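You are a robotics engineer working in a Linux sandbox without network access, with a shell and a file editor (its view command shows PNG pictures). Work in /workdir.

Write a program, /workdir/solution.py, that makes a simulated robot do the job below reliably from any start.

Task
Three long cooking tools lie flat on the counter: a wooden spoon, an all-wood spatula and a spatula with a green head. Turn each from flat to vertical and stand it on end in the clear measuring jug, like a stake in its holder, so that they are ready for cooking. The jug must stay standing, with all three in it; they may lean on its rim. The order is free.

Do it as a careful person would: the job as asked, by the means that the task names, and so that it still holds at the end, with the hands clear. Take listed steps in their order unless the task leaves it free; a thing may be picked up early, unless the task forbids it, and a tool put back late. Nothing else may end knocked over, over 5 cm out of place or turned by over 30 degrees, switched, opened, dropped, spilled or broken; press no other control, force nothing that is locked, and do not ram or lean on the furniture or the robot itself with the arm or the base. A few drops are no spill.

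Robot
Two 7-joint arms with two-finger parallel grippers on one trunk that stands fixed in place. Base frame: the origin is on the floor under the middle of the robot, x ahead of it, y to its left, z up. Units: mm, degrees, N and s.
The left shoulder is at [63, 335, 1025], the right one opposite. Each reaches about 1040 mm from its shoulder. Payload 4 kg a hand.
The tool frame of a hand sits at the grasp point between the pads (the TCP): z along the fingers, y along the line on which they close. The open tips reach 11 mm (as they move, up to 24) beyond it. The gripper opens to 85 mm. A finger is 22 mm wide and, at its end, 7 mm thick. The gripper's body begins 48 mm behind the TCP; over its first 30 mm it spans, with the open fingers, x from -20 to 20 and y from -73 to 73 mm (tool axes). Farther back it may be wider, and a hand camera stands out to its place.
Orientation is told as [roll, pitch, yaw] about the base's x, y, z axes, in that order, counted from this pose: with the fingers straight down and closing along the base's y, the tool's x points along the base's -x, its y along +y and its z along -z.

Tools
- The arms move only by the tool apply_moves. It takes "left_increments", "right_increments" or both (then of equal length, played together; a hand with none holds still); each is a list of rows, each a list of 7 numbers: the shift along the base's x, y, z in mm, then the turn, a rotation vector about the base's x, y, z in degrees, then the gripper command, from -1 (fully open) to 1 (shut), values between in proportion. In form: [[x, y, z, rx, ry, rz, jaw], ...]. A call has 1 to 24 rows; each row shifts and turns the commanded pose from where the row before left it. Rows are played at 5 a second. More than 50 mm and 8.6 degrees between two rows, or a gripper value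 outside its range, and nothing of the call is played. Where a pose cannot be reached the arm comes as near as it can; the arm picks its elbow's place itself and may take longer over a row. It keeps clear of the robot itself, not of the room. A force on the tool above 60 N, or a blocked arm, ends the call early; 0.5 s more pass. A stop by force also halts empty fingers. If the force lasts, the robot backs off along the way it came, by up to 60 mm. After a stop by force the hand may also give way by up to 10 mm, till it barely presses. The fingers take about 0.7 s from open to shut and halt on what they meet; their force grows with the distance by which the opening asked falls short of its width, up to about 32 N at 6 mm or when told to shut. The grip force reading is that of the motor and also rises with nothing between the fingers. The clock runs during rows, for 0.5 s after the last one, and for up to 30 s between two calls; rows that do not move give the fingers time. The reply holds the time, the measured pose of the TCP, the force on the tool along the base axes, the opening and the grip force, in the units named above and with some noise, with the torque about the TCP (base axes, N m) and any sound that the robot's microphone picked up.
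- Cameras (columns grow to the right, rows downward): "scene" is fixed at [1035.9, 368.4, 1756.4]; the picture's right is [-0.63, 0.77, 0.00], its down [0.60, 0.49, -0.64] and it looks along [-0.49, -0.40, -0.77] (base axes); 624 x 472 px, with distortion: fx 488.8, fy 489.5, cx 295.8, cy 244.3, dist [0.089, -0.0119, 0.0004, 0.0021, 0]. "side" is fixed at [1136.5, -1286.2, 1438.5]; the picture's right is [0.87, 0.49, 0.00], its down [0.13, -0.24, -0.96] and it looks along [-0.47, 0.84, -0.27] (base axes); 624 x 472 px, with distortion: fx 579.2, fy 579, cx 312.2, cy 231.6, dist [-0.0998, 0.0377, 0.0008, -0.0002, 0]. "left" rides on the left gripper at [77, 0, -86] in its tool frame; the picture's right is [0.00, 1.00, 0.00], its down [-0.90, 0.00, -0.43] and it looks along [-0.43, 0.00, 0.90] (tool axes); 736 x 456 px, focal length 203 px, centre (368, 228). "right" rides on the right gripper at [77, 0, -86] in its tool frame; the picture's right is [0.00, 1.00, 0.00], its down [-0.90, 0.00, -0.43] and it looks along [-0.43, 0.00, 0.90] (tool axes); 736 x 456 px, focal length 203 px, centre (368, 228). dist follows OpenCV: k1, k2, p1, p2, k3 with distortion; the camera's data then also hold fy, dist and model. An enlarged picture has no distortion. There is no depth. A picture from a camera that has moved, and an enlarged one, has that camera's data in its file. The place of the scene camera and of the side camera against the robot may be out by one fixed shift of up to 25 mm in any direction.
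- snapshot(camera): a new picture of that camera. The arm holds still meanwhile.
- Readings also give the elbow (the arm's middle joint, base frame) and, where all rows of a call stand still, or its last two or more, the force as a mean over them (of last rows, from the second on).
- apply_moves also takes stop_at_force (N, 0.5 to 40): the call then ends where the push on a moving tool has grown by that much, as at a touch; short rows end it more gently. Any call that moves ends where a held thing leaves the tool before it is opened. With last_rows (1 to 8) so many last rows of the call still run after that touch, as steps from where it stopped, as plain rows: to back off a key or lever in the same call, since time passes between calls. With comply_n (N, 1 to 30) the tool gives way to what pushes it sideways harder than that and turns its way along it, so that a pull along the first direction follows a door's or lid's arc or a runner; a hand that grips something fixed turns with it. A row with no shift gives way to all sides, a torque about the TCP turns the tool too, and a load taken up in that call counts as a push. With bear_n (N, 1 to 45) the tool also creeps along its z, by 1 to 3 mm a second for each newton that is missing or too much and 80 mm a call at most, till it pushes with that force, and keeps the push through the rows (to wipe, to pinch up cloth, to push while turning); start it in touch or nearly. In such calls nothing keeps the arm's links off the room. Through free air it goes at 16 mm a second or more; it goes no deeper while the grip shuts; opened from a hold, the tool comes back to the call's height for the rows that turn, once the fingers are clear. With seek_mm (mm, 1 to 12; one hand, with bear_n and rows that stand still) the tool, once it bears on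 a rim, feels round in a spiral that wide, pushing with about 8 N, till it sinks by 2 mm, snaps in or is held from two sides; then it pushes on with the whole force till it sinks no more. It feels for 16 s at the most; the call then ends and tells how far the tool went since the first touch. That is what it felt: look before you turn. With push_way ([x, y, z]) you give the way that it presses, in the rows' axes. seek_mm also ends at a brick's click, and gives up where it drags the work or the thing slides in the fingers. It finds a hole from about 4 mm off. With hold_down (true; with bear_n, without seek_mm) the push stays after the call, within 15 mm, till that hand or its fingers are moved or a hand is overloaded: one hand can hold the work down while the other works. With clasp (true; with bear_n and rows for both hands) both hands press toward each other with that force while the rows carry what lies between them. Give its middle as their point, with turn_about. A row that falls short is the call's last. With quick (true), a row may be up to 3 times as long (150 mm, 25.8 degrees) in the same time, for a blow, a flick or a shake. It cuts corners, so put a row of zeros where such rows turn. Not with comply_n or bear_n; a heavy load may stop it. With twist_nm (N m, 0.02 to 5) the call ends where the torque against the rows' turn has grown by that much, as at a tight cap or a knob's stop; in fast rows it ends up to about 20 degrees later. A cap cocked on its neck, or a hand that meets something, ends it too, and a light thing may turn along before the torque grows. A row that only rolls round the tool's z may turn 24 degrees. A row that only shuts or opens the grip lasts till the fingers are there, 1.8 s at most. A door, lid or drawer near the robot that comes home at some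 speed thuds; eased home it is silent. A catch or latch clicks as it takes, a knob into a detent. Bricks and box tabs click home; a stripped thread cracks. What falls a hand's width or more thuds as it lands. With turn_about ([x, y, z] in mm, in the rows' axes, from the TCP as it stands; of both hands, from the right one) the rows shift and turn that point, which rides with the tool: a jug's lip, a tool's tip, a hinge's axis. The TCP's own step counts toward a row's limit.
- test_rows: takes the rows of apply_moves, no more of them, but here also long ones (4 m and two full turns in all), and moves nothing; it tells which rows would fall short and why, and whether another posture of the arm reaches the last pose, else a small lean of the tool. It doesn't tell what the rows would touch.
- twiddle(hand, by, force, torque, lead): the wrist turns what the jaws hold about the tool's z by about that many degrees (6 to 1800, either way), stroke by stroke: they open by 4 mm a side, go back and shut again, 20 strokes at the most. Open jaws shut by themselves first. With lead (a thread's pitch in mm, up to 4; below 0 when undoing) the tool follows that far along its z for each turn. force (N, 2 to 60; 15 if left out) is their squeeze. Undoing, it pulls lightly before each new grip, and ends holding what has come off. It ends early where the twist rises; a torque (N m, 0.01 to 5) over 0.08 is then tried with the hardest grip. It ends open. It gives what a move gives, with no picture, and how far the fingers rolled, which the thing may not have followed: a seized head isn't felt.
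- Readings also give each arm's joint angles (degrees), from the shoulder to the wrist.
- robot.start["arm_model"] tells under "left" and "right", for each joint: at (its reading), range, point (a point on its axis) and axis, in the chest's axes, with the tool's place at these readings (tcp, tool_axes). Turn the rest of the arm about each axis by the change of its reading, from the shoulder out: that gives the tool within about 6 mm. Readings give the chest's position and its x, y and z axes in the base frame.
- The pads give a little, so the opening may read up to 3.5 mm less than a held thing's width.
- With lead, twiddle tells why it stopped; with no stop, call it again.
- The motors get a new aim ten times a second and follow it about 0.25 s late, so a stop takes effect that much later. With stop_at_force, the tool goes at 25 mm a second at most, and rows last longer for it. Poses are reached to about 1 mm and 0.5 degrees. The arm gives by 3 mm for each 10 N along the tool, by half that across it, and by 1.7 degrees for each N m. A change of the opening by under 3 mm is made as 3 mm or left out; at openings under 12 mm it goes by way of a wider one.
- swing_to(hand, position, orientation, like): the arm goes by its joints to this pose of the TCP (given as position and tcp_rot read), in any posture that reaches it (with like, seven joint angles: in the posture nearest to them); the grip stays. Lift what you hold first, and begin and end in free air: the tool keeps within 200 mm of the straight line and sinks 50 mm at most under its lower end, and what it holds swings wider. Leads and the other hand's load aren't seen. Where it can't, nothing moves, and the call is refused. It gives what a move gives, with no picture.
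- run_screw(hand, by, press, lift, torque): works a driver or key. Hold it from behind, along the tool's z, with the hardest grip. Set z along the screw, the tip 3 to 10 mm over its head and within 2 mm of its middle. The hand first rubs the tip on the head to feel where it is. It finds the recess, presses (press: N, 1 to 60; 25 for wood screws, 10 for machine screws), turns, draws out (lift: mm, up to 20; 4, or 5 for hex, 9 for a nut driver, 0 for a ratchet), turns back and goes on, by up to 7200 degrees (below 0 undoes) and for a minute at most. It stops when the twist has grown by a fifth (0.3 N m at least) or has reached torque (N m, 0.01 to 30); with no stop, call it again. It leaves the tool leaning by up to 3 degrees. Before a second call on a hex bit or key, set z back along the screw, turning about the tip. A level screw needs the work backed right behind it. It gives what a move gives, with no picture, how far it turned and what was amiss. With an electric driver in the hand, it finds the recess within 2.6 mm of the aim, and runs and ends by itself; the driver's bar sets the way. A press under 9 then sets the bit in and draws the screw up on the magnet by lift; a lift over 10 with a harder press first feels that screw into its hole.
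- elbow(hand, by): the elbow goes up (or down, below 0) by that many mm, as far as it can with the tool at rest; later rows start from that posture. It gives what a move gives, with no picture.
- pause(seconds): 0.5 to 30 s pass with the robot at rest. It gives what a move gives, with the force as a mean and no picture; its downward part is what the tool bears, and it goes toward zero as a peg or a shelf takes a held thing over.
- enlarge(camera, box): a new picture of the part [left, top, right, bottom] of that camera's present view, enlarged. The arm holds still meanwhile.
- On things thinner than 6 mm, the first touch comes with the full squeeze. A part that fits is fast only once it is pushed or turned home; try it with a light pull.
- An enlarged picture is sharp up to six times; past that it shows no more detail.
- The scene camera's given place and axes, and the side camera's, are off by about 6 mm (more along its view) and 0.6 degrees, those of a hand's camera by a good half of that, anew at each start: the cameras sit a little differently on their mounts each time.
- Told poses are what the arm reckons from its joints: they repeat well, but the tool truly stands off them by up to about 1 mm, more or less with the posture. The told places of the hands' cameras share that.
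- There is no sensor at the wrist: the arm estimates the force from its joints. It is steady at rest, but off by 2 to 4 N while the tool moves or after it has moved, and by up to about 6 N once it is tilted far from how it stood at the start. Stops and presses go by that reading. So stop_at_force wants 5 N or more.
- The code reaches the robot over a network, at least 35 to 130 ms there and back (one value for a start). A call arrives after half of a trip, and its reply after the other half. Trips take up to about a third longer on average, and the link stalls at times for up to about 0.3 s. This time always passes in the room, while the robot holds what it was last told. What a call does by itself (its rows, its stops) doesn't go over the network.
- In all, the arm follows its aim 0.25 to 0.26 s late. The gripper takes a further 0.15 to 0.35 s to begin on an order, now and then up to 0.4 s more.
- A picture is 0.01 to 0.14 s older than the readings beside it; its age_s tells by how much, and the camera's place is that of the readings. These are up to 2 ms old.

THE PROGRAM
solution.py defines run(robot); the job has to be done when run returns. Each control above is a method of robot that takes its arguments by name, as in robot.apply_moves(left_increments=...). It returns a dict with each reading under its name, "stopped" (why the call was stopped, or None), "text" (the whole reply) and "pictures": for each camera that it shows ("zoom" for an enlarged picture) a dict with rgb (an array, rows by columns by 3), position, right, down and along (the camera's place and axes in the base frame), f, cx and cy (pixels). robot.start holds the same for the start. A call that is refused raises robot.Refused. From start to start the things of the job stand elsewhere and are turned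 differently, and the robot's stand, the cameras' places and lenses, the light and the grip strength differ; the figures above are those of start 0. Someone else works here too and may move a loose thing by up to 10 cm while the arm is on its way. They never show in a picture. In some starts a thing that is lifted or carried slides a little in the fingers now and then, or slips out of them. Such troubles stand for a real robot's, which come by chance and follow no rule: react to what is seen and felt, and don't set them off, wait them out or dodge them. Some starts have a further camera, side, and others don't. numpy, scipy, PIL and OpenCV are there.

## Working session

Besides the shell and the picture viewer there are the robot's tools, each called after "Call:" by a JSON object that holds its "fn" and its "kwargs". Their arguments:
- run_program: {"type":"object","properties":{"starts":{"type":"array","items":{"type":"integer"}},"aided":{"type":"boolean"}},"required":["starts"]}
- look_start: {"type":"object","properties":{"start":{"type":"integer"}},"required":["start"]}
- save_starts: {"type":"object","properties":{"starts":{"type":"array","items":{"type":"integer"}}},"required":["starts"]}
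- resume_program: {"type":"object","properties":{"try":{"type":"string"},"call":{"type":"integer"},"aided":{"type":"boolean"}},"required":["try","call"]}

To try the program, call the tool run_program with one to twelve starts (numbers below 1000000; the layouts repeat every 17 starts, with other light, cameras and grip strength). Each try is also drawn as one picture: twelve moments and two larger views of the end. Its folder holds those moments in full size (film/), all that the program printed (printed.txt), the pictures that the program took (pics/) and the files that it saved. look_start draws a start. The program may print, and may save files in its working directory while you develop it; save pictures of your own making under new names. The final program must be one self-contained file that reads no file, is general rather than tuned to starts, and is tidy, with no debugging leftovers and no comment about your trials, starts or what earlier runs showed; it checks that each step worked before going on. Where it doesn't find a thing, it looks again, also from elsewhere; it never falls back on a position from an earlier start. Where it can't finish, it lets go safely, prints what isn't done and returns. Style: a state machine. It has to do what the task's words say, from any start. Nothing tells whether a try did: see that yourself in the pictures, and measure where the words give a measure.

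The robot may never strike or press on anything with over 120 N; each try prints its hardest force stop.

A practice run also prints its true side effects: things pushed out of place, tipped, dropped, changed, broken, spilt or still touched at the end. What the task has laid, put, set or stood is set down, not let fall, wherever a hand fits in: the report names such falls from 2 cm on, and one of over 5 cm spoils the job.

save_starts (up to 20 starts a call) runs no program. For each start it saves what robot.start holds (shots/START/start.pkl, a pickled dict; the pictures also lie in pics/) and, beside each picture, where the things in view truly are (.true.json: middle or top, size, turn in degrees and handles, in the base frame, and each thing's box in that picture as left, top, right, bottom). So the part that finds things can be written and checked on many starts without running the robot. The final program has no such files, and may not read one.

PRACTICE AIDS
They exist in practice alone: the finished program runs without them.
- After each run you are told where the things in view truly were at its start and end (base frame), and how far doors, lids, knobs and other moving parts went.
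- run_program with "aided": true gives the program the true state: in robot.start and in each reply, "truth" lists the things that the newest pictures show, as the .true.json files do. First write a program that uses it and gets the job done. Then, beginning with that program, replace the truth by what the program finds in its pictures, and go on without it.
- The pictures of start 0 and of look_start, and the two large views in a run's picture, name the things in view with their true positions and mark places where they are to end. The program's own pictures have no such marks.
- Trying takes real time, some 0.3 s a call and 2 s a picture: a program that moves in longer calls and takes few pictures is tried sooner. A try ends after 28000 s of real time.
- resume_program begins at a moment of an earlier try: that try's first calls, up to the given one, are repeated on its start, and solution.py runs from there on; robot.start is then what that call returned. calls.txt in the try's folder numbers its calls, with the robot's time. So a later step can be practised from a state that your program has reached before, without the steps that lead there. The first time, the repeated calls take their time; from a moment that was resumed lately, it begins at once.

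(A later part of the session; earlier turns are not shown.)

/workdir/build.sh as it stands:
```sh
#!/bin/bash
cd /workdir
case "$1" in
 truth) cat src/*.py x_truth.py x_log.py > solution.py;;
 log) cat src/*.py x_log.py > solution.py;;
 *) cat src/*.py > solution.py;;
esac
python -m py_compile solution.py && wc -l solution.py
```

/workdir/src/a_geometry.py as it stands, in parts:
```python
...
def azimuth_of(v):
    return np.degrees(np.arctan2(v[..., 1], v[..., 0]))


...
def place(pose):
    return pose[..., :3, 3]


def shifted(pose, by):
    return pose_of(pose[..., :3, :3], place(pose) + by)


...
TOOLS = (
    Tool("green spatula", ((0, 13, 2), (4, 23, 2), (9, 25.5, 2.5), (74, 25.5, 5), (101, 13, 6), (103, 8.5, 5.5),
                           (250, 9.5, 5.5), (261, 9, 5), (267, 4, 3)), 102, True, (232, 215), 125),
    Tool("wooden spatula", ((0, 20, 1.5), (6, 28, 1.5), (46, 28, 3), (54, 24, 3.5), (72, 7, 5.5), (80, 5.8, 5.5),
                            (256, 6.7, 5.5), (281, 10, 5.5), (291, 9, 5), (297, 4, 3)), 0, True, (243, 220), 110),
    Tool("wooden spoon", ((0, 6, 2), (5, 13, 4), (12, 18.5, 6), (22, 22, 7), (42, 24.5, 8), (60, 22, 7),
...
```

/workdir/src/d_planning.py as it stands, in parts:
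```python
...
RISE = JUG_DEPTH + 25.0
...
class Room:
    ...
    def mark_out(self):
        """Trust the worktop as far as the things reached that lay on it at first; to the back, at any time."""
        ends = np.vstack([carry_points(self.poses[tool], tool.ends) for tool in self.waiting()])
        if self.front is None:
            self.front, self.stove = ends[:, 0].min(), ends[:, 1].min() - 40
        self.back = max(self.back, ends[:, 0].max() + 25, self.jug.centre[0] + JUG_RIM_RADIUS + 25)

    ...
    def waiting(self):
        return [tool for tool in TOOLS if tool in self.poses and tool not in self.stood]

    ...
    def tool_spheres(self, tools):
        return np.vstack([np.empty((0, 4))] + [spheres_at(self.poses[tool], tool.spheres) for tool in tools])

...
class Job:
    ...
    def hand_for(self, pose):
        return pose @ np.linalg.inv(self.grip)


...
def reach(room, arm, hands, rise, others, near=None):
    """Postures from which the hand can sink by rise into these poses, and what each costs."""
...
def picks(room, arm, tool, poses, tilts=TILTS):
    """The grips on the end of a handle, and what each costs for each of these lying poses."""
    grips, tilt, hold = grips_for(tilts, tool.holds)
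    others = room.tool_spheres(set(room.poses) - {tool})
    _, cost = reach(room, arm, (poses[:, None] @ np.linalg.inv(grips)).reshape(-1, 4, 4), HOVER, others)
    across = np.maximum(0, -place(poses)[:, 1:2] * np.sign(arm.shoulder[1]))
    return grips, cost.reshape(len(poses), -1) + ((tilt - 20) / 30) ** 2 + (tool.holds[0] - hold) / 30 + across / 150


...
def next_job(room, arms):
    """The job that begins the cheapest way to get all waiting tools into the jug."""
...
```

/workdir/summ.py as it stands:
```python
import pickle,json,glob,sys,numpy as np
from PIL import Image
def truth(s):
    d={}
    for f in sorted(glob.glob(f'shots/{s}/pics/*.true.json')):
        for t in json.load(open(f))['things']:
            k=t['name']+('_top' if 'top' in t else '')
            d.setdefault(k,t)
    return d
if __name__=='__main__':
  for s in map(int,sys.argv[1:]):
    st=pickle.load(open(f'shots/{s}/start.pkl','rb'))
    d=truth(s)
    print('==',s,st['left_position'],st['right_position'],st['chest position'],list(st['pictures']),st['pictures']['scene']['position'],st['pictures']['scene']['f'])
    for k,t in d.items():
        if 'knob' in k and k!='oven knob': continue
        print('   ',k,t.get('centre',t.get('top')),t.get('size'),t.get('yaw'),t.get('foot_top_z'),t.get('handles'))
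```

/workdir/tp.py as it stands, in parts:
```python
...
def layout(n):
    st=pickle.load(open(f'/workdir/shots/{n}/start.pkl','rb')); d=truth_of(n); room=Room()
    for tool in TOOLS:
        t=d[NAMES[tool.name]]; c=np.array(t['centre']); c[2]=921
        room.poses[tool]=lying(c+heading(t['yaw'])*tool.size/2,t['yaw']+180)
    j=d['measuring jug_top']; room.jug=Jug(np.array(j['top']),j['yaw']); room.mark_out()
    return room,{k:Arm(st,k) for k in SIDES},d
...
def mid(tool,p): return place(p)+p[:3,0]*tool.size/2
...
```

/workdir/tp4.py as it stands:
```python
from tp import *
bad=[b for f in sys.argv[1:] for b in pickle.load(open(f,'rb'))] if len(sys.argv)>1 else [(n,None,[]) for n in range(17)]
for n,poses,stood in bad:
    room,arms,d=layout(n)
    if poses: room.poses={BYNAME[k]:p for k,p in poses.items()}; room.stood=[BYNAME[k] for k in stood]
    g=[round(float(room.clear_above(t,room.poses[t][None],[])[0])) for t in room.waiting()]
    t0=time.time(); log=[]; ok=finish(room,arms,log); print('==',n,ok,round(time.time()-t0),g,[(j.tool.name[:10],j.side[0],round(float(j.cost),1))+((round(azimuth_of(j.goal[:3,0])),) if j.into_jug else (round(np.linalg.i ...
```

```bash
cd /workdir; cat tp.py | head -50; cp -r src src_015b; ./build.sh; (time python tp4.py) > /tmp/base.txt 2>&1; cat /tmp/base.txt
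```

```text
"""planner coverage: target tool moved / dropped"""
import sys,time,pickle,copy
from vlib import *
from summ import truth as truth_of
KNOB={0:(505,-385),1:(405,-435),2:(455,-385),3:(405,-335),4:(505,-385),5:(505,-385),6:(505,-385),7:(455,-435),8:(455,-385),9:(455,-335),10:(505,-385),11:(555,-385),12:(455,-385),13:(555,-385),14:(505,-435),15:(455,-435),16:(455,-435)}
def layout(n):
    st=pickle.load(open(f'/workdir/shots/{n}/start.pkl','rb')); d=truth_of(n); room=Room()
    for tool in TOOLS:
        t=d[NAMES[tool.name]]; c=np.array(t['centre']); c[2]=921
        room.poses[tool]=lying(c+heading(t['yaw'])*tool.size/2,t['yaw']+180)
    j=d['measuring jug_top']; room.jug=Jug(np.array(j['top']),j['yaw']); room.mark_out()
    return room,{k:Arm(st,k) for k in SIDES},d
def plausible(n,room,tool,pose):
    kx,ky=KNOB[n]; sp=spheres_at(pose,tool.spheres); R=copy.copy(room); R.back=kx+440
    return R.gaps(sp,room.tool_spheres(set(room.poses)-{tool})).min()>5 and sp[:,1].min()>ky+160 and sp[:,0].min()>kx+15 and sp[:,1].max()<ky+690
def mid(tool,p): return place(p)+p[:3,0]*tool.size/2
def finish(room,arms,log):
    for _ in range(8):
        if not room.waiting(): return True
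        room.mark_out()
        try: job=next_job(room,arms)
        except Setback: return False
        log.append(job)
        if job.into_jug: room.poses[job.tool]=shifted(job.goal,room.jug.centre); room.stood.append(job.tool)
        else: room.poses[job.tool]=job.goal; room.turned.append(job.tool)
def cases(n,k,ang,seed=100):
    room,arms,d=layout(n); rng=np.random.default_rng(seed+n); states=[]
    while room.waiting():
        job=next_job(room,arms); states.append((copy.deepcopy(room),job.tool))
        if job.into_jug: room.poses[job.tool]=shifted(job.goal,room.jug.centre); room.stood.append(job.tool)
        else: room.poses[job.tool]=job.goal; room.turned.append(job.tool)
    for i in range(k):
        R,tool=states[i%len(states)]; R=copy.deepcopy(R)
        for _ in range(200):
            p=R.poses[tool]; az=azimuth_of(p[:3,0])+rng.uniform(-ang,ang)
            q=lying(mid(tool,p)+heading(rng.uniform(0,360))*rng.uniform(55,100)-heading(az)*tool.size/2,az)
            if plausible(n,R,tool,q): R.poses[tool]=q; yield R,arms,tool; break
if __name__=='__main__':
    part,k,ang=map(int,sys.argv[1:4]); bad=[]; tot=0; turns=0; t0=time.time()
    for n in range(part,17,2):
        for R,arms,tool in cases(n,k,ang):
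            if hasattr(R,'extend'): R.extend()
            tot+=1; R0=copy.deepcopy(R); log=[]
            if not finish(R,arms,log):
                bad.append((n,{t.name:p for t,p in R0.poses.items()},[t.name for t in R0.stood]))
                print(n,'back',round(R.back),'jug',R.jug.centre[:2],[(t.name,mid(t,R.poses[t])[:2].round(),round(azimuth_of(R.poses[t][:3,0]))) for t in R.waiting()],len(log))
            turns+=sum(not j.into_jug for j in log)
    print('bad',len(bad),'of',tot,'turns',turns,'s',round(time.time()-t0)); pickle.dump(bad,open(f'/tmp/bad{part}.pkl','wb'))
1336 solution.py
== 0 True 8 [39, 24, 115] [('green spat', 'l', 0.2, 0), ('wooden spa', 'r', 0.3, -135), ('wooden spo', 'r', 3.9, 105)]
== 1 True 9 [67, 41, 23] [('wooden spa', 'r', 2.6, 45), ('green spat', 'r', 0.3, -90), ('wooden spo', 'r', 1.4, 150)]
== 2 True 7 [57, 65, 43] [('wooden spa', 'r', 4.9, 30), ('green spat', 'l', 1.8, 150), ('wooden spo', 'r', 0.9, -90)]
== 3 True 9 [95, 108, 24] [('wooden spa', 'r', 1.2, 75), ('green spat', 'l', 0.2, -135), ('wooden spo', 'r', 0.6, -30)]
== 4 True 7 [42, 46, 23] [('green spat', 'l', 0.1, 15), ('wooden spa', 'r', 0.3, -120), ('wooden spo', 'r', 0.9, 120)]
== 5 True 9 [23, 25, 24] [('green spat', 'l', 0.1, 15), ('wooden spa', 'r', 0.2, -120), ('wooden spo', 'r', 0.6, 120)]
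== 6 True 9 [62, 67, 25] [('green spat', 'l', 0.2, 15), ('wooden spa', 'r', 0.2, -120), ('wooden spo', 'r', 2.7, 96, -10, -72), ('wooden spo', 'r', 0.6, 120)]
== 7 True 9 [40, 25, 24] [('green spat', 'l', 0.1, 0), ('wooden spa', 'r', 0.2, -150), ('wooden spo', 'r', 0.9, 105)]
== 8 True 8 [64, 44, 43] [('green spat', 'l', 1.4, 0), ('wooden spa', 'r', 0.2, -135), ('wooden spo', 'r', 1.2, 105)]
== 9 True 6 [40, 64, 24] [('green spat', 'l', 0.1, 30), ('wooden spo', 'r', 0.8, -75), ('wooden spa', 'r', 3.2, 94, -10, 85), ('wooden spa', 'l', 1.4, 165)]
== 10 True 8 [32, 24, 41] [('green spat', 'l', 0.3, 30), ('wooden spa', 'r', 0.3, -105), ('wooden spo', 'r', 0.2, 135)]
== 11 True 7 [108, 44, 43] [('green spat', 'l', 1.9, 0), ('wooden spa', 'r', 0.3, -135), ('wooden spo', 'r', 2.3, 120)]
== 12 True 9 [78, 63, 25] [('green spat', 'l', 0.1, 0), ('wooden spa', 'r', 0.1, -135), ('wooden spo', 'r', 3.2, 105)]
== 13 True 8 [91, 54, 23] [('wooden spa', 'l', 2.6, 15), ('wooden spo', 'r', 0.9, -90), ('green spat', 'l', 3.4, 101, -30, -94), ('green spat', 'r', 1.4, 180)]
== 14 True 8 [63, 61, 24] [('green spat', 'l', 0.3, 0), ('wooden spa', 'r', 0.3, -135), ('wooden spo', 'r', 0.7, 105)]
== 15 True 12 [51, 24, 54] [('green spat', 'r', 2.3, 109, -10, 109), ('green spat', 'l', 0.5, 15), ('wooden spa', 'r', 4.5, -120), ('wooden spo', 'r', 1.9, 120)]
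== 16 True 7 [93, 74, 23] [('green spat', 'l', 0.1, -15), ('wooden spa', 'r', 3.7, -150), ('wooden spo', 'r', 1.5, 105)]

real	2m20.441s
user	2m17.893s
sys	0m2.516s
```

```bash
cd /workdir; cat > t15.py <<'E'
from tp import *
for n in map(int,sys.argv[1:]):
    room,arms,d=layout(n)
    print(n,'jug',room.jug.centre.round(),round(room.jug.handle),[(t.name,mid(t,room.poses[t])[:2].round().tolist(),round(azimuth_of(room.poses[t][:3,0]))) for t in TOOLS])
    while room.waiting():
        room.mark_out(); job=next_job(room,arms); arm=arms[job.side]
        h=job.hand_for(room.poses[job.tool]); o=room.tool_spheres(set(room.poses)-{job.tool})
        p,c=reach(room,arm,h[None],0,o)
        g=shifted(job.goal,room.jug.centre if job.into_jug else 0)
        q,c2=reach(room,arm,job.hand_for(g)[None],RISE if job.into_jug else 0,room.tool_spheres(room.stood))
        print('  ',job.tool.name,job.side,job.into_jug,round(job.cost,1),place(h).round(),p[0].round(),c.round(1),q[0].round(),c2.round(1))
        if job.into_jug: room.poses[job.tool]=g; room.stood.append(job.tool)
        else: room.poses[job.tool]=job.goal; room.turned.append(job.tool)
print(arms['left'].limits)
E
python t15.py 13 2 8 11; cat runs/015*start81/trace.txt | head -60
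```

```text
13 jug [795. 196. 919.] 177 [('green spatula', [738.0, 34.0], -4), ('wooden spatula', [760.0, -91.0], 180), ('wooden spoon', [789.0, -208.0], 177)]
   wooden spatula left True 2.6 [681. -91. 942.] [ 39.  57.  -0.  37.  13.  71. 138.] [0.] [ 18.  41.  -9.  24.  40.  67. -36.] [0.2]
   wooden spoon right True 0.9 [ 685. -203.  941.] [  1.  45. -25.  63.  23.  66. 151.] [0.4] [  44.   44.   -8.   37. -106.  -50.   97.] [0.3]
   green spatula left False 3.4 [706.  36. 942.] [ 30.  42.  -0.  72.  20.  40. -38.] [0.] [ 16.  55.  -0.  44. -30.  76.  85.] [0.]
   green spatula right True 1.4 [ 672. -140.  942.] [  8.  47.  -0.  58. -21.  72. -96.] [0.] [ 55.  50.  -6.  27.  76.  62. -69.] [0.3]
2 jug [820. 160. 919.] 0 [('green spatula', [663.0, 127.0], -104), ('wooden spatula', [690.0, -116.0], -4), ('wooden spoon', [710.0, -200.0], 180)]
   wooden spatula right True 4.9 [ 777. -122.  942.] [ 19.  53.  -0.  45.   9.  64. -26.] [0.] [ 35.  52.   5.  41. -14. -12.  10.] [3.]
   green spatula left True 1.8 [639.  31. 940.] [27. 53.  0. 41.  0. 85. 77.] [0.] [ -4.  22.  -1.  99.  43. -52. -36.] [0.5]
   wooden spoon right True 0.9 [ 606. -200.  941.] [ -0.  35. -25.  82.  21.  57. 150.] [0.4] [  40.   42.   -8.   40. -106.  -46.   97.] [0.3]
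8 jug [795. 190. 919.] 0 [('green spatula', [658.0, 190.0], 82), ('wooden spatula', [685.0, -60.0], 180), ('wooden spoon', [685.0, -170.0], 180)]
   green spatula left True 1.4 [673. 295. 942.] [ -6.  50.   0.  51. -19.  84. -73.] [0.] [ 11.  35. -14.  34.  29.  54. -22.] [1.3]
   wooden spatula right True 0.2 [587. -60. 941.] [ 30.  37.  -0.  75.   6.  60. 148.] [0.] [ 20.  30. -13.  73.  50. -18. -43.] [0.1]
   wooden spoon right True 1.2 [ 584. -170.  940.] [  4.  40. -25.  73.  17.  71. 151.] [0.5] [ 50.  53.  -8.  28. -94. -40. 118.] [0.3]
11 jug [870. 155. 919.] 0 [('green spatula', [690.0, 120.0], 97), ('wooden spatula', [760.0, -95.0], 180), ('wooden spoon', [760.0, -205.0], 180)]
   green spatula left True 1.9 [678. 221. 941.] [   5.   47.   -0.   56.  -10.   76. -100.] [0.] [ 12.  46. -24.  25.  48.  46. -30.] [1.7]
   wooden spatula right True 0.3 [658. -95. 942.] [ 25.  38.  -0.  76.  11.  49. 148.] [0.] [  24.   37.    6.   49.  113.  -29. -116.] [0.3]
   wooden spoon right True 2.3 [ 656. -205.  941.] [ -0.  41. -25.  71.  22.  62. 153.] [0.4] [  33.   54.  -39.   20. -112.  -35.  161.] [1.4]
[[-175.  175.]
 [-126.  126.]
 [-175.  175.]
 [   2.  145.]
 [-175.  175.]
 [-117.  117.]
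 [-175.  175.]]
offsets {'left': -0.25, 'right': -4.5}
SURVEY 0.0
      swing_to left 3.6 [ 392.  146. 1207.] [36.  4.  5. 73.  3. 95. 91.] off 4.0 F [-0.5, -1.8, -3.2] w 85.0  
      swing_to left 7.2 [ 430.  158. 1231.] [36.  3.  8. 72.  6. 90. 35.] off 7.0 F [-1.1, -3.3, -2.5] w 85.0  
      swing_to left 10.8 [ 466.  172. 1260.] [ 36.   1.   9.  71.   9.  84. -21.] off 9.0 F [-0.5, -2.8, -2.7] w 85.0  
      swing_to right 14.2 [ 418. -436. 1188.] [-17.   4.  -2.  76.   3.  94. -93.] off 4.0 F [0.1, 1.1, -0.3] w 85.0  
      swing_to right 16.4 [ 461. -341. 1226.] [ -0.   4.  -2.  71.   5.  92. -64.] off 1.0 F [-0.1, 0.1, 0.2] w 85.0  
      swing_to right 19.1 [ 466. -152. 1259.] [ 24.   3.  -8.  69.  11.  85. -25.] off 8.0 F [-1.6, 1.0, -0.1] w 85.0  
      pic 0 {'camera': 'left', 'box': [228, 0, 624, 278]}
      pic 1 {'camera': 'right', 'box': [104, 0, 500, 279]}
    * find_jug (array([798., 198.]), np.float64(177.0)) q 0.58
    * search_lying green spatula [745.  35. 921.] q [0.43, 0.4]
    * search_lying wooden spatula [762. -88. 921.] q [0.46, 0.42]
    * search_lying wooden spoon [ 793. -205.  921.] q [0.51, 0.39]
    * search_lying green spatula [745.  35. 921.] q [0.43, 0.4]
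    * search_lying wooden spatula [762. -88. 921.] q [0.46, 0.42]
    * search_lying green spatula [745.  35. 921.] q [0.43, 0.4]
   -> wooden spoon lies [ 793. -205.  921.] az 176 lean 90.0
   -> wooden spatula lies [762. -88. 921.] az 180 lean 90.0
   -> green spatula lies [745.  35. 921.] az -4 lean 90.0
CHOOSE 19.1
   wooden spatula left a=20 g=228 facing=15 lean=15 cost=2.5  
APPROACH 19.1
      swing_to right 31.9 [ 497.  -84. 1173.] [ 10.  15.  -6.  72. -23.  80.  22.] off 1.0 F [-0.8, 0.1, -0.1] w 85.0  
      swing_to right 35.0 [ 600.  -82. 1173.] [ -5.  27.  -6.  75. -57.  75.  69.] off 3.0 F [-2.1, 0.1, 2.2] w 85.0  
      swing_to right 38.1 [ 756. -231. 1186.] [-18.  38.  -2.  78. -93.  70. 116.] off 2.0 F [-1.8, 2.0, 1.4] w 85.0  
      apply_moves left 39.9 [ 467.  172. 1260.] [ 36.   1.   9.  71.   9.  84. -21.] off 1 F [-1.0, -3.5, -3.0] w 34.3  
      swing_to left 43.4 [ 561.   77. 1227.] [36. 21.  5. 53. 11. 86. 33.] off 1.0 F [-0.6, -1.7, -0.9] w 34.3  
      swing_to left 46.9 [ 634.  -15. 1148.] [37. 40.  1. 34. 13. 88. 88.] off 2.0 F [-0.5, -2.2, -0.8] w 34.3  
      swing_to left 50.4 [ 683.  -88. 1032.] [ 38.  59.  -2.  16.  15.  89. 142.] off 2.0 F [-0.5, -1.9, -1.9] w 34.3  
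GRASP 50.4
      pic 2 {'camera': 'left', 'box': [250, 0, 487, 308]}
    * see_lying 4.1 q 0.47
      apply_moves left 51.8 [677. -91. 980.] [ 39.  56.  -3.  32.  15.  77. 139.] off 3 F [0.9, 0.0, -1.0] w 34.3  
      apply_moves left 53.1 [677. -91. 963.] [ 39.  56.  -0.  35.  13.  74. 139.] off 1 F [-2.4, -1.3, 1.0] w 34.3  
      apply_moves left 56.3 [677. -92. 940.] [ 39.  56.  -0.  40.  14.  69. 138.] off 15 F [-0.3, -2.7, 1.7] w 34.3 stopped in row 13 (left hand): the force on the tool changed by as much as was asked; the  
      apply_moves left 57.1 [678. -90. 942.] [ 39.  56.  -0.  40.  14.  69. 138.] off 1 F [-0.1, -2.3, -0.4] w 34.3  
      pic 3 {'camera': 'left', 'box': [101, 0, 637, 363]}
    * see_lying 0.7 q 0.38
      apply_moves left 58.6 [677. -91. 943.] [ 39.  56.  -0.  40.  14.  69. 138.] off 1 F [-0.2, -1.6, -0.4] w 12.2  
CARRY 58.6
      apply_moves left 60.6 [ 677.  -91. 1032.] [ 39.  57.  -1.  20.  13.  87. 142.] off 6 F [-0.1, -0.5, -2.3] w 12.2  
      swing_to left 64.1 [ 671. -106. 1249.] [ 27.  40.   3.  27. -26.  75. 124.] off 3.0 F [-0.2, -1.7, -3.3] w 11.9  
      swing_to left 66.2 [ 671. -238. 1357.] [ 27.  42. -11.  30. -41.  48. 128.] off 2.0 F [1.6, -3.0, -3.2] w 11.9  
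      swing_to left 68.3 [ 697. -272. 1453.] [ 28.  45. -23.  31. -54.  22. 131.] off 4.0 F [2.3, -3.6, -4.1] w 11.9  
      swing_to left 70.3 [ 750. -251. 1455.] [ 31.  46. -26.  34. -66.  -2. 124.] off 14.0 F [1.7, -4.6, -1.6] w 11.9  
      refused swing_to swing_to was refused: it found no way there; nothing moved
      swing_to left 71.8 [ 771. -237. 1420.] [ 31.  47. -33.  35. -79. -15. 133.] off 2.0 F [1.6, -3.1, 0.2] w 11.9  
      swing_to left 73.3 [ 773. -233. 1347.] [ 30.  49. -43.  36. -91. -29. 142.] off 1.0 F [2.8, -2.7, -0.8] w 11.9  
      swing_to left 75.2 [ 812.  -66. 1331.] [  29.   45.  -36.   32. -102.  -54.  136.] off 2.0 F [0.2, -3.4, -2.8] w 11.9  
      swing_to left 77.3 [ 770.   80. 1312.] [  28.   41.  -30.   27. -112.  -78.  128.] off 5.0 F [-0.2, -1.8, -0.3] w 11.9  
AIM 77.3
      pic 4 {'camera': 'right', 'box': [163, 0, 327, 268]}
    * find_held a 26.8 was 20.4 tip [-197.    0.  122.] was [-204.   -0.   98.] q 0.51
      pic 5 {'camera': 'right', 'box': [227, 179, 362, 313]}
    * find_jug (array([796., 199.]), np.float64(174.0)) q 0.54
      swing_to left 80.4 [ 733.   -2. 1335.] [  30.   32.  -27.   48. -111.  -61.  113.] off 3.0 F [0.0, -2.0, -2.7] w 11.9  
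      swing_to left 82.0 [ 701.   46. 1365.] [  35.   20.  -10.   67. -107.  -50.  103.] off 1.0 F [-0.6, -2.4, -1.2] w 11.9  
      swing_to left 83.3 [ 713.  176. 1308.] [  30.   17.   -4.   79. -106.  -48.   97.] off 2.0 F [0.0, -2.8, -2.3] w 11.9  
INSERT 83.3
```

```bash
cd /workdir; sed -i 's#+ across / 150$#+ across / 50#' src/d_planning.py; ./build.sh; python tp4.py > /tmp/new.txt 2>&1; diff <(grep == /tmp/base.txt | cut -d' ' -f2,3,5-) <(cut -d' ' -f2,3,5- /tmp/new.txt)
```

```text
1336 solution.py
7c7
< 6 True [62, 67, 25] [('green spat', 'l', 0.2, 15), ('wooden spa', 'r', 0.2, -120), ('wooden spo', 'r', 2.7, 96, -10, -72), ('wooden spo', 'r', 0.6, 120)]
---
> 6 True [62, 67, 25] [('green spat', 'l', 0.2, 15), ('wooden spa', 'r', 0.2, -120), ('wooden spo', 'r', 2.9, 96, -10, 108), ('wooden spo', 'r', 0.5, 120)]
10c10
< 9 True [40, 64, 24] [('green spat', 'l', 0.1, 30), ('wooden spo', 'r', 0.8, -75), ('wooden spa', 'r', 3.2, 94, -10, 85), ('wooden spa', 'l', 1.4, 165)]
---
> 9 True [40, 64, 24] [('green spat', 'l', 0.1, 30), ('wooden spo', 'r', 0.8, -75), ('wooden spa', 'r', 4.9, 86, -30, 115), ('wooden spa', 'l', 1.6, 165)]
12c12
< 11 True [108, 44, 43] [('green spat', 'l', 1.9, 0), ('wooden spa', 'r', 0.3, -135), ('wooden spo', 'r', 2.3, 120)]
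---
> 11 True [108, 44, 43] [('green spat', 'l', 2.1, 0), ('wooden spa', 'r', 0.3, -135), ('wooden spo', 'r', 2.3, 120)]
14c14
< 13 True [91, 54, 23] [('wooden spa', 'l', 2.6, 15), ('wooden spo', 'r', 0.9, -90), ('green spat', 'l', 3.4, 101, -30, -94), ('green spat', 'r', 1.4, 180)]
---
> 13 True [91, 54, 23] [('wooden spo', 'r', 0.9, -45), ('wooden spa', 'r', 0.8, -135), ('green spat', 'r', 7.8, 105, -20, 86), ('green spat', 'l', 4.1, 105)]
16,17c16,17
< 15 True [51, 24, 54] [('green spat', 'r', 2.3, 109, -10, 109), ('green spat', 'l', 0.5, 15), ('wooden spa', 'r', 4.5, -120), ('wooden spo', 'r', 1.9, 120)]
< 16 True [93, 74, 23] [('green spat', 'l', 0.1, -15), ('wooden spa', 'r', 3.7, -150), ('wooden spo', 'r', 1.5, 105)]
---
> 15 True [51, 24, 54] [('green spat', 'r', 2.8, 109, -10, 139), ('green spat', 'r', 0.4, 15), ('wooden spa', 'r', 4.5, -120), ('wooden spo', 'r', 1.9, 120)]
> 16 True [93, 74, 23] [('green spat', 'l', 0.3, -15), ('wooden spa', 'r', 3.7, -150), ('wooden spo', 'r', 1.5, 105)]
```

```bash
cd /workdir; ./build.sh log
```

```text
1405 solution.py
```

Call:
{"fn": "run_program", "kwargs": {"starts": [100,108,111,115,117,125,128,132]}}

```text
start 100: the program ran to its end; ended at 319 s after 172 calls; force stops 0; side effects: none; picture: runs/016_start100/film.png
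truly, at the start (base frame, mm): wooden spoon middle [644.0, -260.0, 923.0], turned -173.0 degrees; measuring jug top [721.0, 149.0, 919.0], turned -4.0 degrees; wooden spatula middle [673.0, -136.0, 921.0], turned -179.0 degrees; silicone spatula middle [642.0, 1.0, 921.0], turned -161.0 degrees; measuring jug middle [736.0, 148.0, 987.0], turned -4.0 degrees; rear left burner knob middle [455.0, -435.0, 837.0], turned to 0.0 degrees (shut 0.0, open 180.0); front left burner knob middle [455.0, -515.0, 837.0], turned to 0.0 degrees (shut 0.0, open 180.0)
truly, at the end (base frame, mm): wooden spoon middle [667.0, 170.0, 1064.0], turned -20.0 degrees; measuring jug top [717.0, 147.0, 919.0], turned -5.0 degrees; wooden spatula middle [703.0, 98.0, 1064.0], turned 75.0 degrees; silicone spatula middle [761.0, 169.0, 1049.0], turned -153.0 degrees; measuring jug middle [732.0, 146.0, 987.0], turned -5.0 degrees; oil pourer middle [891.0, -125.0, 1189.0], turned 12.0 degrees; oil pourer middle [902.0, -197.0, 1189.0], turned 12.0 degrees
truly, parts that move: rear left burner knob turns from 0 (shut) to 180 (open) degrees: 0 at the start, 0 to 0 on the way, 0 at the end; front left burner knob turns from 0 (shut) to 180 (open) degrees: 0 at the start, 0 to 0 on the way, 0 at the end; utensil drawer slides from 0 (shut) to 360 (open) mm: 0 at the start, 0 to 0 on the way, 0 at the end
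green spatula right a=-0 g=113 facing=-180 lean=139 cost=2.6 TURN 
green spatula right a=10 g=236 facing=15 lean=15 cost=0.4  
wooden spoon right a=-10 g=246 facing=60 lean=150 cost=2.4  
wooden spatula right a=-10 g=216 facing=75 lean=-105 cost=4.5  
All three tools stand in the jug.
t 319.3

start 108: the program ran to its end; ended at 367 s after 189 calls; force stops 0; side effects: none; picture: runs/016_start108/film.png
truly, at the start (base frame, mm): wooden spoon middle [761.0, -197.0, 923.0], turned 168.0 degrees; measuring jug top [665.0, 189.0, 919.0], turned 32.0 degrees; wooden spatula middle [716.0, -60.0, 921.0], turned 0.0 degrees; silicone spatula middle [735.0, 41.0, 921.0], turned -4.0 degrees; rear left burner knob middle [505.0, -385.0, 837.0], turned to 0.0 degrees (shut 0.0, open 180.0); measuring jug middle [677.0, 197.0, 987.0], turned 32.0 degrees; front left burner knob middle [505.0, -465.0, 837.0], turned to 0.0 degrees (shut 0.0, open 180.0)
truly, at the end (base frame, mm): wooden spoon middle [628.0, 225.0, 1064.0], turned -46.0 degrees; measuring jug top [665.0, 189.0, 919.0], turned 32.0 degrees; wooden spatula middle [667.0, 138.0, 1065.0], turned 94.0 degrees; silicone spatula middle [709.0, 212.0, 1050.0], turned -150.0 degrees; measuring jug middle [677.0, 197.0, 987.0], turned 32.0 degrees
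truly, parts that move: rear left burner knob turns from 0 (shut) to 180 (open) degrees: 0 at the start, 0 to 0 on the way, 0 at the end; front left burner knob turns from 0 (shut) to 180 (open) degrees: 0 at the start, 0 to 0 on the way, 0 at the end; utensil drawer slides from 0 (shut) to 360 (open) mm: 0 at the start, 0 to 0 on the way, 0 at the end
green spatula left a=20 g=240 facing=30 lean=30 cost=0.2  
wooden spatula right a=20 g=251 facing=90 lean=-90 cost=0.3  
wooden spoon right a=-10 g=96 facing=-180 lean=108 cost=3.1 TURN 
wooden spoon right a=-0 g=250 facing=60 lean=150 cost=0.5  
Setback in grasp: the wooden spoon is not where it was
wooden spoon right a=-10 g=246 facing=45 lean=135 cost=3.0  
All three tools stand in the jug.
t 366.6

start 111: the program ran to its end; ended at 327 s after 186 calls; force stops 0; side effects: none; picture: runs/016_start111/film.png
truly, at the start (base frame, mm): wooden spoon middle [753.0, -120.0, 923.0], turned 0.0 degrees; measuring jug top [741.0, 289.0, 919.0], turned 51.0 degrees; wooden spatula middle [714.0, -27.0, 921.0], turned 175.0 degrees; silicone spatula middle [753.0, 100.0, 921.0], turned 0.0 degrees; rear left burner knob middle [455.0, -335.0, 837.0], turned to 0.0 degrees (shut 0.0, open 180.0); front left burner knob middle [455.0, -415.0, 837.0], turned to 0.0 degrees (shut 0.0, open 180.0); burner grate middle [616.0, -468.0, 931.0], turned -9.0 degrees
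truly, at the end (base frame, mm): wooden spoon middle [755.0, 240.0, 1065.0], turned 99.0 degrees; measuring jug top [741.0, 289.0, 919.0], turned 51.0 degrees; wooden spatula middle [699.0, 319.0, 1065.0], turned -26.0 degrees; silicone spatula middle [784.0, 314.0, 1050.0], turned -150.0 degrees; measuring jug middle [750.0, 300.0, 987.0], turned 51.0 degrees
truly, parts that move: rear left burner knob turns from 0 (shut) to 180 (open) degrees: 0 at the start, 0 to 0 on the way, 0 at the end; front left burner knob turns from 0 (shut) to 180 (open) degrees: 0 at the start, 0 to 0 on the way, 0 at the end; utensil drawer slides from 0 (shut) to 360 (open) mm: 0 at the start, 0 to 0 on the way, 0 at the end
green spatula left a=20 g=240 facing=30 lean=30 cost=0.1  
moved
green spatula left a=20 g=240 facing=30 lean=30 cost=0.1  
wooden spoon right a=10 g=254 facing=15 lean=-75 cost=0.8  
wooden spatula right a=-10 g=94 facing=-180 lean=85 cost=4.8 TURN 
wooden spatula left a=10 g=247 facing=-30 lean=150 cost=3.0  
All three tools stand in the jug.
t 326.4

start 115: the program ran to its end; ended at 309 s after 168 calls; force stops 0; side effects: none; picture: runs/016_start115/film.png
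truly, at the start (base frame, mm): wooden spoon middle [789.0, -208.0, 923.0], turned -3.0 degrees; measuring jug top [795.0, 196.0, 919.0], turned 177.0 degrees; wooden spatula middle [760.0, -91.0, 921.0], turned 0.0 degrees; silicone spatula middle [738.0, 34.0, 921.0], turned 176.0 degrees; oven knob middle [505.0, -615.0, 837.0], turned to 0.0 degrees (shut 0.0, open 270.0); measuring jug middle [780.0, 197.0, 987.0], turned 177.0 degrees; front left burner knob middle [505.0, -465.0, 837.0], turned to 0.0 degrees (shut 0.0, open 180.0); rear left burner knob middle [505.0, -385.0, 837.0], turned to 0.0 degrees (shut 0.0, open 180.0); burner grate middle [666.0, -518.0, 931.0], turned -9.0 degrees
truly, at the end (base frame, mm): wooden spoon middle [834.0, 167.0, 1065.0], turned 138.0 degrees; measuring jug top [795.0, 201.0, 919.0], turned 178.0 degrees; wooden spatula middle [757.0, 166.0, 1065.0], turned 37.0 degrees; silicone spatula middle [784.0, 249.0, 1050.0], turned -75.0 degrees; measuring jug middle [781.0, 202.0, 987.0], turned 178.0 degrees
truly, parts that move: oven knob turns from 0 (shut) to 270 (open) degrees: 0 at the start, 0 to 0 on the way, 0 at the end; front left burner knob turns from 0 (shut) to 180 (open) degrees: 0 at the start, 0 to 0 on the way, 0 at the end; rear left burner knob turns from 0 (shut) to 180 (open) degrees: 0 at the start, 0 to 0 on the way, 0 at the end; utensil drawer slides from 0 (shut) to 360 (open) mm: 0 at the start, 0 to 0 on the way, 0 at the end
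wooden spoon right a=10 g=254 facing=45 lean=-45 cost=0.9  
wooden spatula right a=10 g=247 facing=45 lean=-135 cost=1.0  
green spatula right a=-20 g=105 facing=-180 lean=86 cost=7.5 TURN 
green spatula left a=-0 g=232 facing=-75 lean=105 cost=3.8  
All three tools stand in the jug.
t 308.7

start 117: the program ran to its end; ended at 323 s after 174 calls; force stops 0; side effects: none; picture: runs/016_start117/film.png
truly, at the start (base frame, mm): wooden spoon middle [644.0, -260.0, 923.0], turned -173.0 degrees; measuring jug top [721.0, 149.0, 919.0], turned -4.0 degrees; wooden spatula middle [673.0, -136.0, 921.0], turned -179.0 degrees; silicone spatula middle [642.0, 1.0, 921.0], turned -161.0 degrees; rear left burner knob middle [455.0, -435.0, 837.0], turned to 0.0 degrees (shut 0.0, open 180.0); measuring jug middle [736.0, 148.0, 987.0], turned -4.0 degrees; front left burner knob middle [455.0, -515.0, 837.0], turned to 0.0 degrees (shut 0.0, open 180.0)
truly, at the end (base frame, mm): wooden spoon middle [697.0, 197.0, 1065.0], turned -54.0 degrees; measuring jug top [720.0, 150.0, 919.0], turned -4.0 degrees; wooden spatula middle [696.0, 104.0, 1065.0], turned 58.0 degrees; silicone spatula middle [768.0, 164.0, 1050.0], turned -167.0 degrees; measuring jug middle [735.0, 149.0, 987.0], turned -4.0 degrees; oil pourer middle [891.0, -125.0, 1189.0], turned 12.0 degrees; oil pourer middle [902.0, -197.0, 1189.0], turned 12.0 degrees
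truly, parts that move: rear left burner knob turns from 0 (shut) to 180 (open) degrees: 0 at the start, 0 to 0 on the way, 0 at the end; front left burner knob turns from 0 (shut) to 180 (open) degrees: 0 at the start, 0 to 0 on the way, 0 at the end; utensil drawer slides from 0 (shut) to 360 (open) mm: 0 at the start, 0 to 0 on the way, 0 at the end
green spatula right a=-10 g=109 facing=-180 lean=139 cost=2.9 TURN 
green spatula right a=10 g=236 facing=15 lean=15 cost=0.4  
wooden spatula right a=-10 g=216 facing=60 lean=-120 cost=4.6  
wooden spoon right a=-10 g=246 facing=30 lean=120 cost=1.8  
All three tools stand in the jug.
t 323.3

start 125: the program ran to its end; ended at 369 s after 191 calls; force stops 0; side effects: none; picture: runs/016_start125/film.png
truly, at the start (base frame, mm): wooden spoon middle [761.0, -197.0, 923.0], turned 168.0 degrees; measuring jug top [665.0, 189.0, 919.0], turned 32.0 degrees; wooden spatula middle [716.0, -60.0, 921.0], turned 0.0 degrees; silicone spatula middle [735.0, 41.0, 921.0], turned -4.0 degrees; oven knob middle [505.0, -615.0, 837.0], turned to 0.0 degrees (shut 0.0, open 270.0); measuring jug middle [677.0, 197.0, 987.0], turned 32.0 degrees; front left burner knob middle [505.0, -465.0, 837.0], turned to 0.0 degrees (shut 0.0, open 180.0); rear left burner knob middle [505.0, -385.0, 837.0], turned to 0.0 degrees (shut 0.0, open 180.0); burner grate middle [666.0, -518.0, 931.0], turned -9.0 degrees; front right burner knob middle [505.0, -815.0, 837.0], turned to 0.0 degrees (shut 0.0, open 180.0)
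truly, at the end (base frame, mm): wooden spoon middle [646.0, 239.0, 1065.0], turned -59.0 degrees; measuring jug top [666.0, 192.0, 919.0], turned 32.0 degrees; wooden spatula middle [669.0, 141.0, 1064.0], turned 91.0 degrees; silicone spatula middle [710.0, 217.0, 1051.0], turned -151.0 degrees; measuring jug middle [679.0, 200.0, 987.0], turned 32.0 degrees
truly, parts that move: oven knob turns from 0 (shut) to 270 (open) degrees: 0 at the start, 0 to 0 on the way, 0 at the end; front left burner knob turns from 0 (shut) to 180 (open) degrees: 0 at the start, 0 to 0 on the way, 0 at the end; rear left burner knob turns from 0 (shut) to 180 (open) degrees: 0 at the start, 0 to 0 on the way, 0 at the end; front right burner knob turns from 0 (shut) to 180 (open) degrees: 0 at the start, 0 to 0 on the way, 0 at the end; utensil drawer slides from 0 (shut) to 360 (open) mm: 0 at the start, 0 to 0 on the way, 0 at the end
green spatula left a=20 g=240 facing=30 lean=30 cost=0.2  
wooden spatula right a=20 g=251 facing=90 lean=-90 cost=0.3  
wooden spoon right a=-10 g=96 facing=-180 lean=109 cost=2.9 TURN 
wooden spoon right a=10 g=254 facing=74 lean=120 cost=0.5  
Setback in carry: the tool slipped out of the fingers
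wooden spoon right a=20 g=258 facing=30 lean=120 cost=1.4  
All three tools stand in the jug.
t 368.9

start 128: the program ran to its end; ended at 347 s after 183 calls; force stops 0; side effects: none; picture: runs/016_start128/film.png
truly, at the start (base frame, mm): wooden spoon middle [753.0, -120.0, 923.0], turned 0.0 degrees; measuring jug top [741.0, 289.0, 919.0], turned 51.0 degrees; wooden spatula middle [714.0, -27.0, 921.0], turned 175.0 degrees; silicone spatula middle [753.0, 100.0, 921.0], turned 0.0 degrees; measuring jug middle [750.0, 300.0, 987.0], turned 51.0 degrees; rear left burner knob middle [455.0, -335.0, 837.0], turned to 0.0 degrees (shut 0.0, open 180.0)
truly, at the end (base frame, mm): wooden spoon middle [751.0, 239.0, 1065.0], turned 100.0 degrees; measuring jug top [741.0, 289.0, 919.0], turned 51.0 degrees; wooden spatula middle [692.0, 306.0, 1065.0], turned -17.0 degrees; silicone spatula middle [781.0, 318.0, 1050.0], turned -150.0 degrees; measuring jug middle [750.0, 300.0, 987.0], turned 51.0 degrees
truly, parts that move: rear left burner knob turns from 0 (shut) to 180 (open) degrees: 0 at the start, 0 to 0 on the way, 0 at the end; utensil drawer slides from 0 (shut) to 360 (open) mm: 0 at the start, 0 to 0 on the way, 0 at the end; front left burner knob turns from 0 (shut) to 180 (open) degrees: 0 at the start, 0 to 0 on the way, 0 at the end
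green spatula left a=20 g=240 facing=30 lean=30 cost=0.1  
wooden spoon right a=10 g=254 facing=15 lean=-75 cost=0.8  
wooden spatula right a=-30 g=86 facing=-180 lean=115 cost=4.7 TURN 
Setback in grasp: the wooden spatula is not where it was
wooden spatula left a=-10 g=94 facing=-180 lean=-95 cost=3.9 TURN 
wooden spatula left a=10 g=247 facing=-15 lean=165 cost=0.8  
All three tools stand in the jug.
t 347.2

start 132: the program ran to its end; ended at 288 s after 160 calls; force stops 0; side effects: none; picture: runs/016_start132/film.png
truly, at the start (base frame, mm): wooden spoon middle [789.0, -208.0, 923.0], turned -3.0 degrees; measuring jug top [795.0, 196.0, 919.0], turned 177.0 degrees; wooden spatula middle [760.0, -91.0, 921.0], turned 0.0 degrees; silicone spatula middle [738.0, 34.0, 921.0], turned 176.0 degrees; rear left burner knob middle [505.0, -385.0, 837.0], turned to 0.0 degrees (shut 0.0, open 180.0); front left burner knob middle [505.0, -465.0, 837.0], turned to 0.0 degrees (shut 0.0, open 180.0); measuring jug middle [780.0, 197.0, 987.0], turned 177.0 degrees; burner grate middle [666.0, -518.0, 931.0], turned -9.0 degrees
truly, at the end (base frame, mm): wooden spoon middle [762.0, 213.0, 1065.0], turned -13.0 degrees; measuring jug top [812.0, 197.0, 919.0], turned 177.0 degrees; wooden spatula middle [785.0, 153.0, 1065.0], turned 59.0 degrees; silicone spatula middle [855.0, 224.0, 1051.0], turned -150.0 degrees; measuring jug middle [797.0, 198.0, 987.0], turned 177.0 degrees
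truly, parts that move: rear left burner knob turns from 0 (shut) to 180 (open) degrees: 0 at the start, 0 to 0 on the way, 0 at the end; front left burner knob turns from 0 (shut) to 180 (open) degrees: 0 at the start, 0 to 0 on the way, 0 at the end; utensil drawer slides from 0 (shut) to 360 (open) mm: 0 at the start, 0 to 0 on the way, 0 at the end
green spatula right a=-30 g=101 facing=-180 lean=86 cost=4.5 TURN 
green spatula left a=10 g=236 facing=30 lean=30 cost=1.4  
wooden spatula right a=20 g=251 facing=60 lean=-120 cost=0.3  
wooden spoon right a=20 g=258 facing=45 lean=135 cost=2.0  
All three tools stand in the jug.
t 287.9
```

```bash
cd /workdir; grep -v swing_to runs/016_start132/trace.txt | cut -c1-170 | sed -n '/^AIM/,$p' | grep -v "pic " | head -120
```

```text
AIM 123.2
    * find_held a 12.4 was 9.8 tip [-233.    0.   72.] was [-228.   -0.   60.] q 0.45
    * find_jug (array([810., 193.]), np.float64(180.0)) q 0.64
INSERT 128.6
    * find_held a 13.0 was 12.4 tip [-234.    0.   74.] was [-233.    0.   72.] q 0.42
    * find_jug (array([810., 194.]), np.float64(177.0)) q 0.66
      apply_moves left 129.9 [ 849.  222. 1327.] [ 24.  52.  -6.   7.  57.  76. -46.] off 1 F [-3.0, -0.8, -0.9] w 16.8  
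      apply_moves left 133.2 [ 850.  223. 1259.] [ 23.  43.  -3.  37.  60.  63. -65.] off 3 F [-2.3, 0.6, -0.7] w 16.8  
    * find_held a 12.4 was 13.0 tip [-232.    0.   71.] was [-234.    0.   74.] q 0.39
    * find_jug (array([810., 193.]), np.float64(57.0)) q 0.66
      apply_moves left 134.3 [ 851.  221. 1259.] [ 24.  43.  -3.  38.  61.  63. -66.] off 1 F [-3.0, -0.4, -0.1] w 16.4  
      apply_moves left 137.8 [ 851.  222. 1186.] [ 25.  43.   1.  52.  65.  55. -80.] off 3 F [-3.7, -1.6, 1.8] w 18.0  
      apply_moves left 141.3 [ 850.  223. 1162.] [ 26.  43.   3.  56.  67.  53. -85.] off 23 F [-1.9, -1.8, 1.2] w 18.0 stopped in row 15 (left hand): the force on the to
RELEASE 141.3
      apply_moves left 142.6 [ 851.  222. 1162.] [ 26.  43.   2.  56.  66.  53. -84.] off 1 F [-1.9, -2.3, 0.1] w 40.4  
      apply_moves left 144.3 [ 791.  188. 1192.] [ 32.  37.   3.  62.  67.  58. -86.] off 5 F [-3.3, -1.6, 1.2] w 40.4  
    * find_jug (array([811., 195.]), np.float64(54.0)) q 0.62
    * fit_standing green spatula q 0.3 lean 9.0 az 31.0
   -> green spatula STANDS [ 855.  225. 1050.] az 31 lean 9.0
   -> wooden spatula lies [763. -90. 921.] az -180 lean 90.0
   -> wooden spoon lies [ 795. -208.  921.] az 176 lean 90.0
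CHOOSE 144.3
   wooden spatula right a=20 g=251 facing=60 lean=-120 cost=0.3  
APPROACH 144.3
      apply_moves right 153.1 [ 757.  -32. 1168.] [  1.  52.  -1.  39. -69.  79.  87.] off 1 F [1.3, 2.9, -0.1] w 34.4  
GRASP 158.7
    * see_lying 2.5 q 0.43
      apply_moves right 160.0 [658. -91. 981.] [ 25.  36.  -1.  71.  11.  55. 149.] off 3 F [3.0, -1.0, 0.3] w 34.4  
      apply_moves right 161.3 [658. -90. 962.] [ 26.  37.  -0.  74.  12.  52. 148.] off 1 F [1.7, -1.4, 0.6] w 34.4  
      apply_moves right 164.5 [657. -90. 940.] [ 25.  38.  -1.  75.  12.  49. 148.] off 15 F [2.1, -0.5, 0.8] w 34.8 stopped in row 13 (right hand): the force on the tool
      apply_moves right 165.2 [657. -90. 942.] [ 25.  38.  -1.  75.  12.  49. 148.] off 1 F [1.2, -0.4, 0.1] w 34.4  
    * see_lying 0.8 q 0.34
      apply_moves right 166.8 [657. -90. 943.] [ 25.  38.  -1.  75.  12.  49. 148.] off 1 F [1.2, -0.5, 1.7] w 12.4  
CARRY 166.8
      apply_moves right 168.7 [ 657.  -90. 1032.] [ 24.  34.  -3.  64.  11.  64. 150.] off 7 F [0.3, -0.1, -0.8] w 12.4  
AIM 176.3
    * find_held a 22.1 was 19.9 tip [-228.   -0.  115.] was [-228.   -0.  106.] q 0.48
    * find_jug (array([819., 196.]), np.float64(15.0)) q 0.52
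INSERT 181.0
    * find_held a 22.1 was 22.1 tip [-238.   -0.  119.] was [-228.   -0.  115.] q 0.38
    * find_jug (array([818., 196.]), np.float64(15.0)) q 0.52
      apply_moves right 182.2 [ 764.  116. 1332.] [ 21.  40.   7.  41. -70.  48.  67.] off 1 F [3.1, 4.3, 0.3] w 12.0  
      apply_moves right 185.1 [ 764.  116. 1271.] [ 19.  40.   1.  53. -76.  43.  81.] off 3 F [3.6, 3.2, 1.7] w 12.0  
    * find_held a 22.1 was 22.1 tip [-223.   -0.  113.] was [-238.   -0.  119.] q 0.48
    * find_jug (array([819., 196.]), np.float64(15.0)) q 0.47
      apply_moves right 186.3 [ 765.  120. 1271.] [ 19.  40.   1.  52. -76.  42.  81.] off 1 F [0.6, 3.8, 1.0] w 12.0  
      apply_moves right 190.3 [ 766.  118. 1186.] [ 15.  42.  -6.  64. -87.  38. 102.] off 4 F [4.0, 5.7, 0.3] w 12.0  
      apply_moves right 193.2 [ 765.  119. 1166.] [ 15.  43.  -7.  66. -91.  38. 106.] off 23 F [3.0, 2.6, 0.8] w 12.4 stopped in row 12 (right hand): the force on the to
RELEASE 193.2
      apply_moves right 194.6 [ 765.  119. 1166.] [ 15.  43.  -7.  66. -91.  38. 106.] off 1 F [4.2, 3.2, 0.4] w 40.4  
      apply_moves right 196.1 [ 729.   56. 1181.] [  9.  36.  -8.  78. -94.  42. 112.] off 5 F [3.2, 5.0, -0.7] w 40.4  
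    * find_jug (array([818., 196.]), np.float64(306.0)) q 0.52
    * fit_standing green spatula q 0.22 lean 6.0 az 49.0
    * fit_standing wooden spatula q 0.36 lean 12.0 az -122.0
    * fit_standing green spatula q 0.23 lean 7.0 az 39.0
   -> green spatula STANDS [ 854.  224. 1050.] az 39 lean 7.0
   -> wooden spatula STANDS [ 785.  155. 1066.] az -122 lean 12.0
   -> wooden spoon lies [ 795. -208.  921.] az 176 lean 90.0
CHOOSE 196.1
   wooden spoon right a=20 g=258 facing=45 lean=135 cost=2.0  
APPROACH 196.1
      apply_moves right 209.2 [ 729.   56. 1180.] [  9.  36.  -8.  78. -93.  42. 112.] off 1 F [0.3, 2.8, 0.0] w 34.4  
GRASP 217.5
    * see_lying 2.5 q 0.25
      apply_moves right 218.8 [ 684. -202.  982.] [  0.  37. -26.  73.  28.  56. 145.] off 3 F [1.6, -0.1, 0.9] w 34.4  
      apply_moves right 220.1 [ 684. -202.  961.] [  0.  38. -25.  75.  29.  53. 144.] off 1 F [0.6, -0.7, 0.0] w 34.4  
      apply_moves right 223.2 [ 684. -201.  940.] [  1.  39. -24.  78.  30.  49. 142.] off 15 F [2.0, -0.6, 0.6] w 34.4 stopped in row 13 (right hand): the force on the t
      apply_moves right 224.0 [ 684. -201.  943.] [  1.  39. -25.  78.  30.  49. 142.] off 1 F [1.8, 1.7, 0.7] w 34.4  
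    * see_lying 0.6 q 0.3
      apply_moves right 225.3 [ 684. -202.  943.] [  0.  39. -25.  78.  30.  50. 143.] off 1 F [1.0, 0.3, 4.2] w 12.4  
CARRY 225.3
      apply_moves right 227.2 [ 684. -202. 1032.] [ -0.  35. -28.  68.  26.  63. 148.] off 7 F [1.9, 0.1, -2.0] w 12.4  
AIM 235.6
    * find_held a 27.3 was 20.7 tip [-215.   -0.  134.] was [-233.   -0.  111.] q 0.51
    * find_jug (array([814., 190.]), np.float64(180.0)) q 0.36
INSERT 247.5
    * find_held a 27.9 was 27.3 tip [-213.   -0.  136.] was [-215.   -0.  134.] q 0.43
    * find_jug (array([814., 188.]), np.float64(180.0)) q 0.35
      apply_moves right 248.7 [ 718.  207. 1326.] [  39.   39.  -21.   40. -125.  -39.  147.] off 1 F [1.7, 3.0, 0.7] w 12.4  
      apply_moves right 252.1 [ 717.  208. 1257.] [  41.   37.  -10.   56. -117.  -28.  130.] off 3 F [2.4, 3.2, 0.2] w 12.4  
    * find_held a 27.7 was 27.9 tip [-215.   -0.  136.] was [-213.   -0.  136.] q 0.43
    * find_jug (array([814., 189.]), np.float64(180.0)) q 0.33
      apply_moves right 253.2 [ 718.  207. 1257.] [  42.   37.  -10.   56. -116.  -27.  129.] off 1 F [2.6, 2.9, 2.5] w 12.4  
      apply_moves right 256.6 [ 717.  208. 1185.] [  48.   38.    3.   66. -100.  -19.  104.] off 3 F [3.9, 3.9, -0.3] w 12.4  
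      apply_moves right 259.6 [ 717.  209. 1165.] [ 51.  39.   9.  69. -96. -16.  95.] off 22 F [3.4, 1.0, 0.5] w 12.0 stopped in row 12 (right hand): the force on the to
RELEASE 259.6
      apply_moves right 260.9 [ 717.  209. 1165.] [ 50.  39.   8.  68. -98. -17.  98.] off 1 F [2.5, 1.3, 1.3] w 40.4  
      apply_moves right 262.7 [ 653.  178. 1187.] [ 56.  30.  10.  82. -87. -18.  87.] off 6 F [3.7, 3.3, 0.6] w 40.4  
    * find_jug (array([814., 190.]), np.float64(180.0)) q 0.32
    * fit_standing green spatula q 0.31 lean 9.0 az 40.0
    * fit_standing wooden spatula q 0.42 lean 12.0 az -122.0
    * fit_standing wooden spoon q 0.35 lean 15.0 az 166.0
    * fit_standing green spatula q 0.31 lean 9.0 az 40.0
    * fit_standing wooden spoon q 0.34 lean 15.0 az 165.0
    * fit_standing green spatula q 0.32 lean 9.0 az 36.0
   -> green spatula STANDS [ 854.  224. 1050.] az 36 lean 9.0
   -> wooden spatula STANDS [ 788.  151. 1065.] az -122 lean 12.0
   -> wooden spoon STANDS [ 764.  213. 1064.] az 165 lean 15.0
CHOOSE 262.7
SURVEY 262.7
    * find_jug (array([814., 200.]), np.float64(177.0)) q 0.59
    * fit_standing green spatula q 0.08 lean 9.0 az 61.0
    * fit_standing wooden spatula q 0.25 lean 12.0 az -118.0
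    * fit_standing wooden spoon q 0.15 lean 18.0 az -179.0
    * fit_standing green spatula q 0.03 lean 30.0 az -177.0
    * fit_standing wooden spoon q 0.17 lean 18.0 az 173.0
    * fit_standing green spatula q 0.1 lean 9.0 az 35.0
   -> wooden spatula STANDS [ 786.  155. 1065.] az -118 lean 12.0
   -> wooden spoon STANDS [ 763.  213. 1061.] az 173 lean 18.0
   -> green spatula STANDS [ 855.  227. 1051.] az 35 lean 9.0
REPORT 287.9
```

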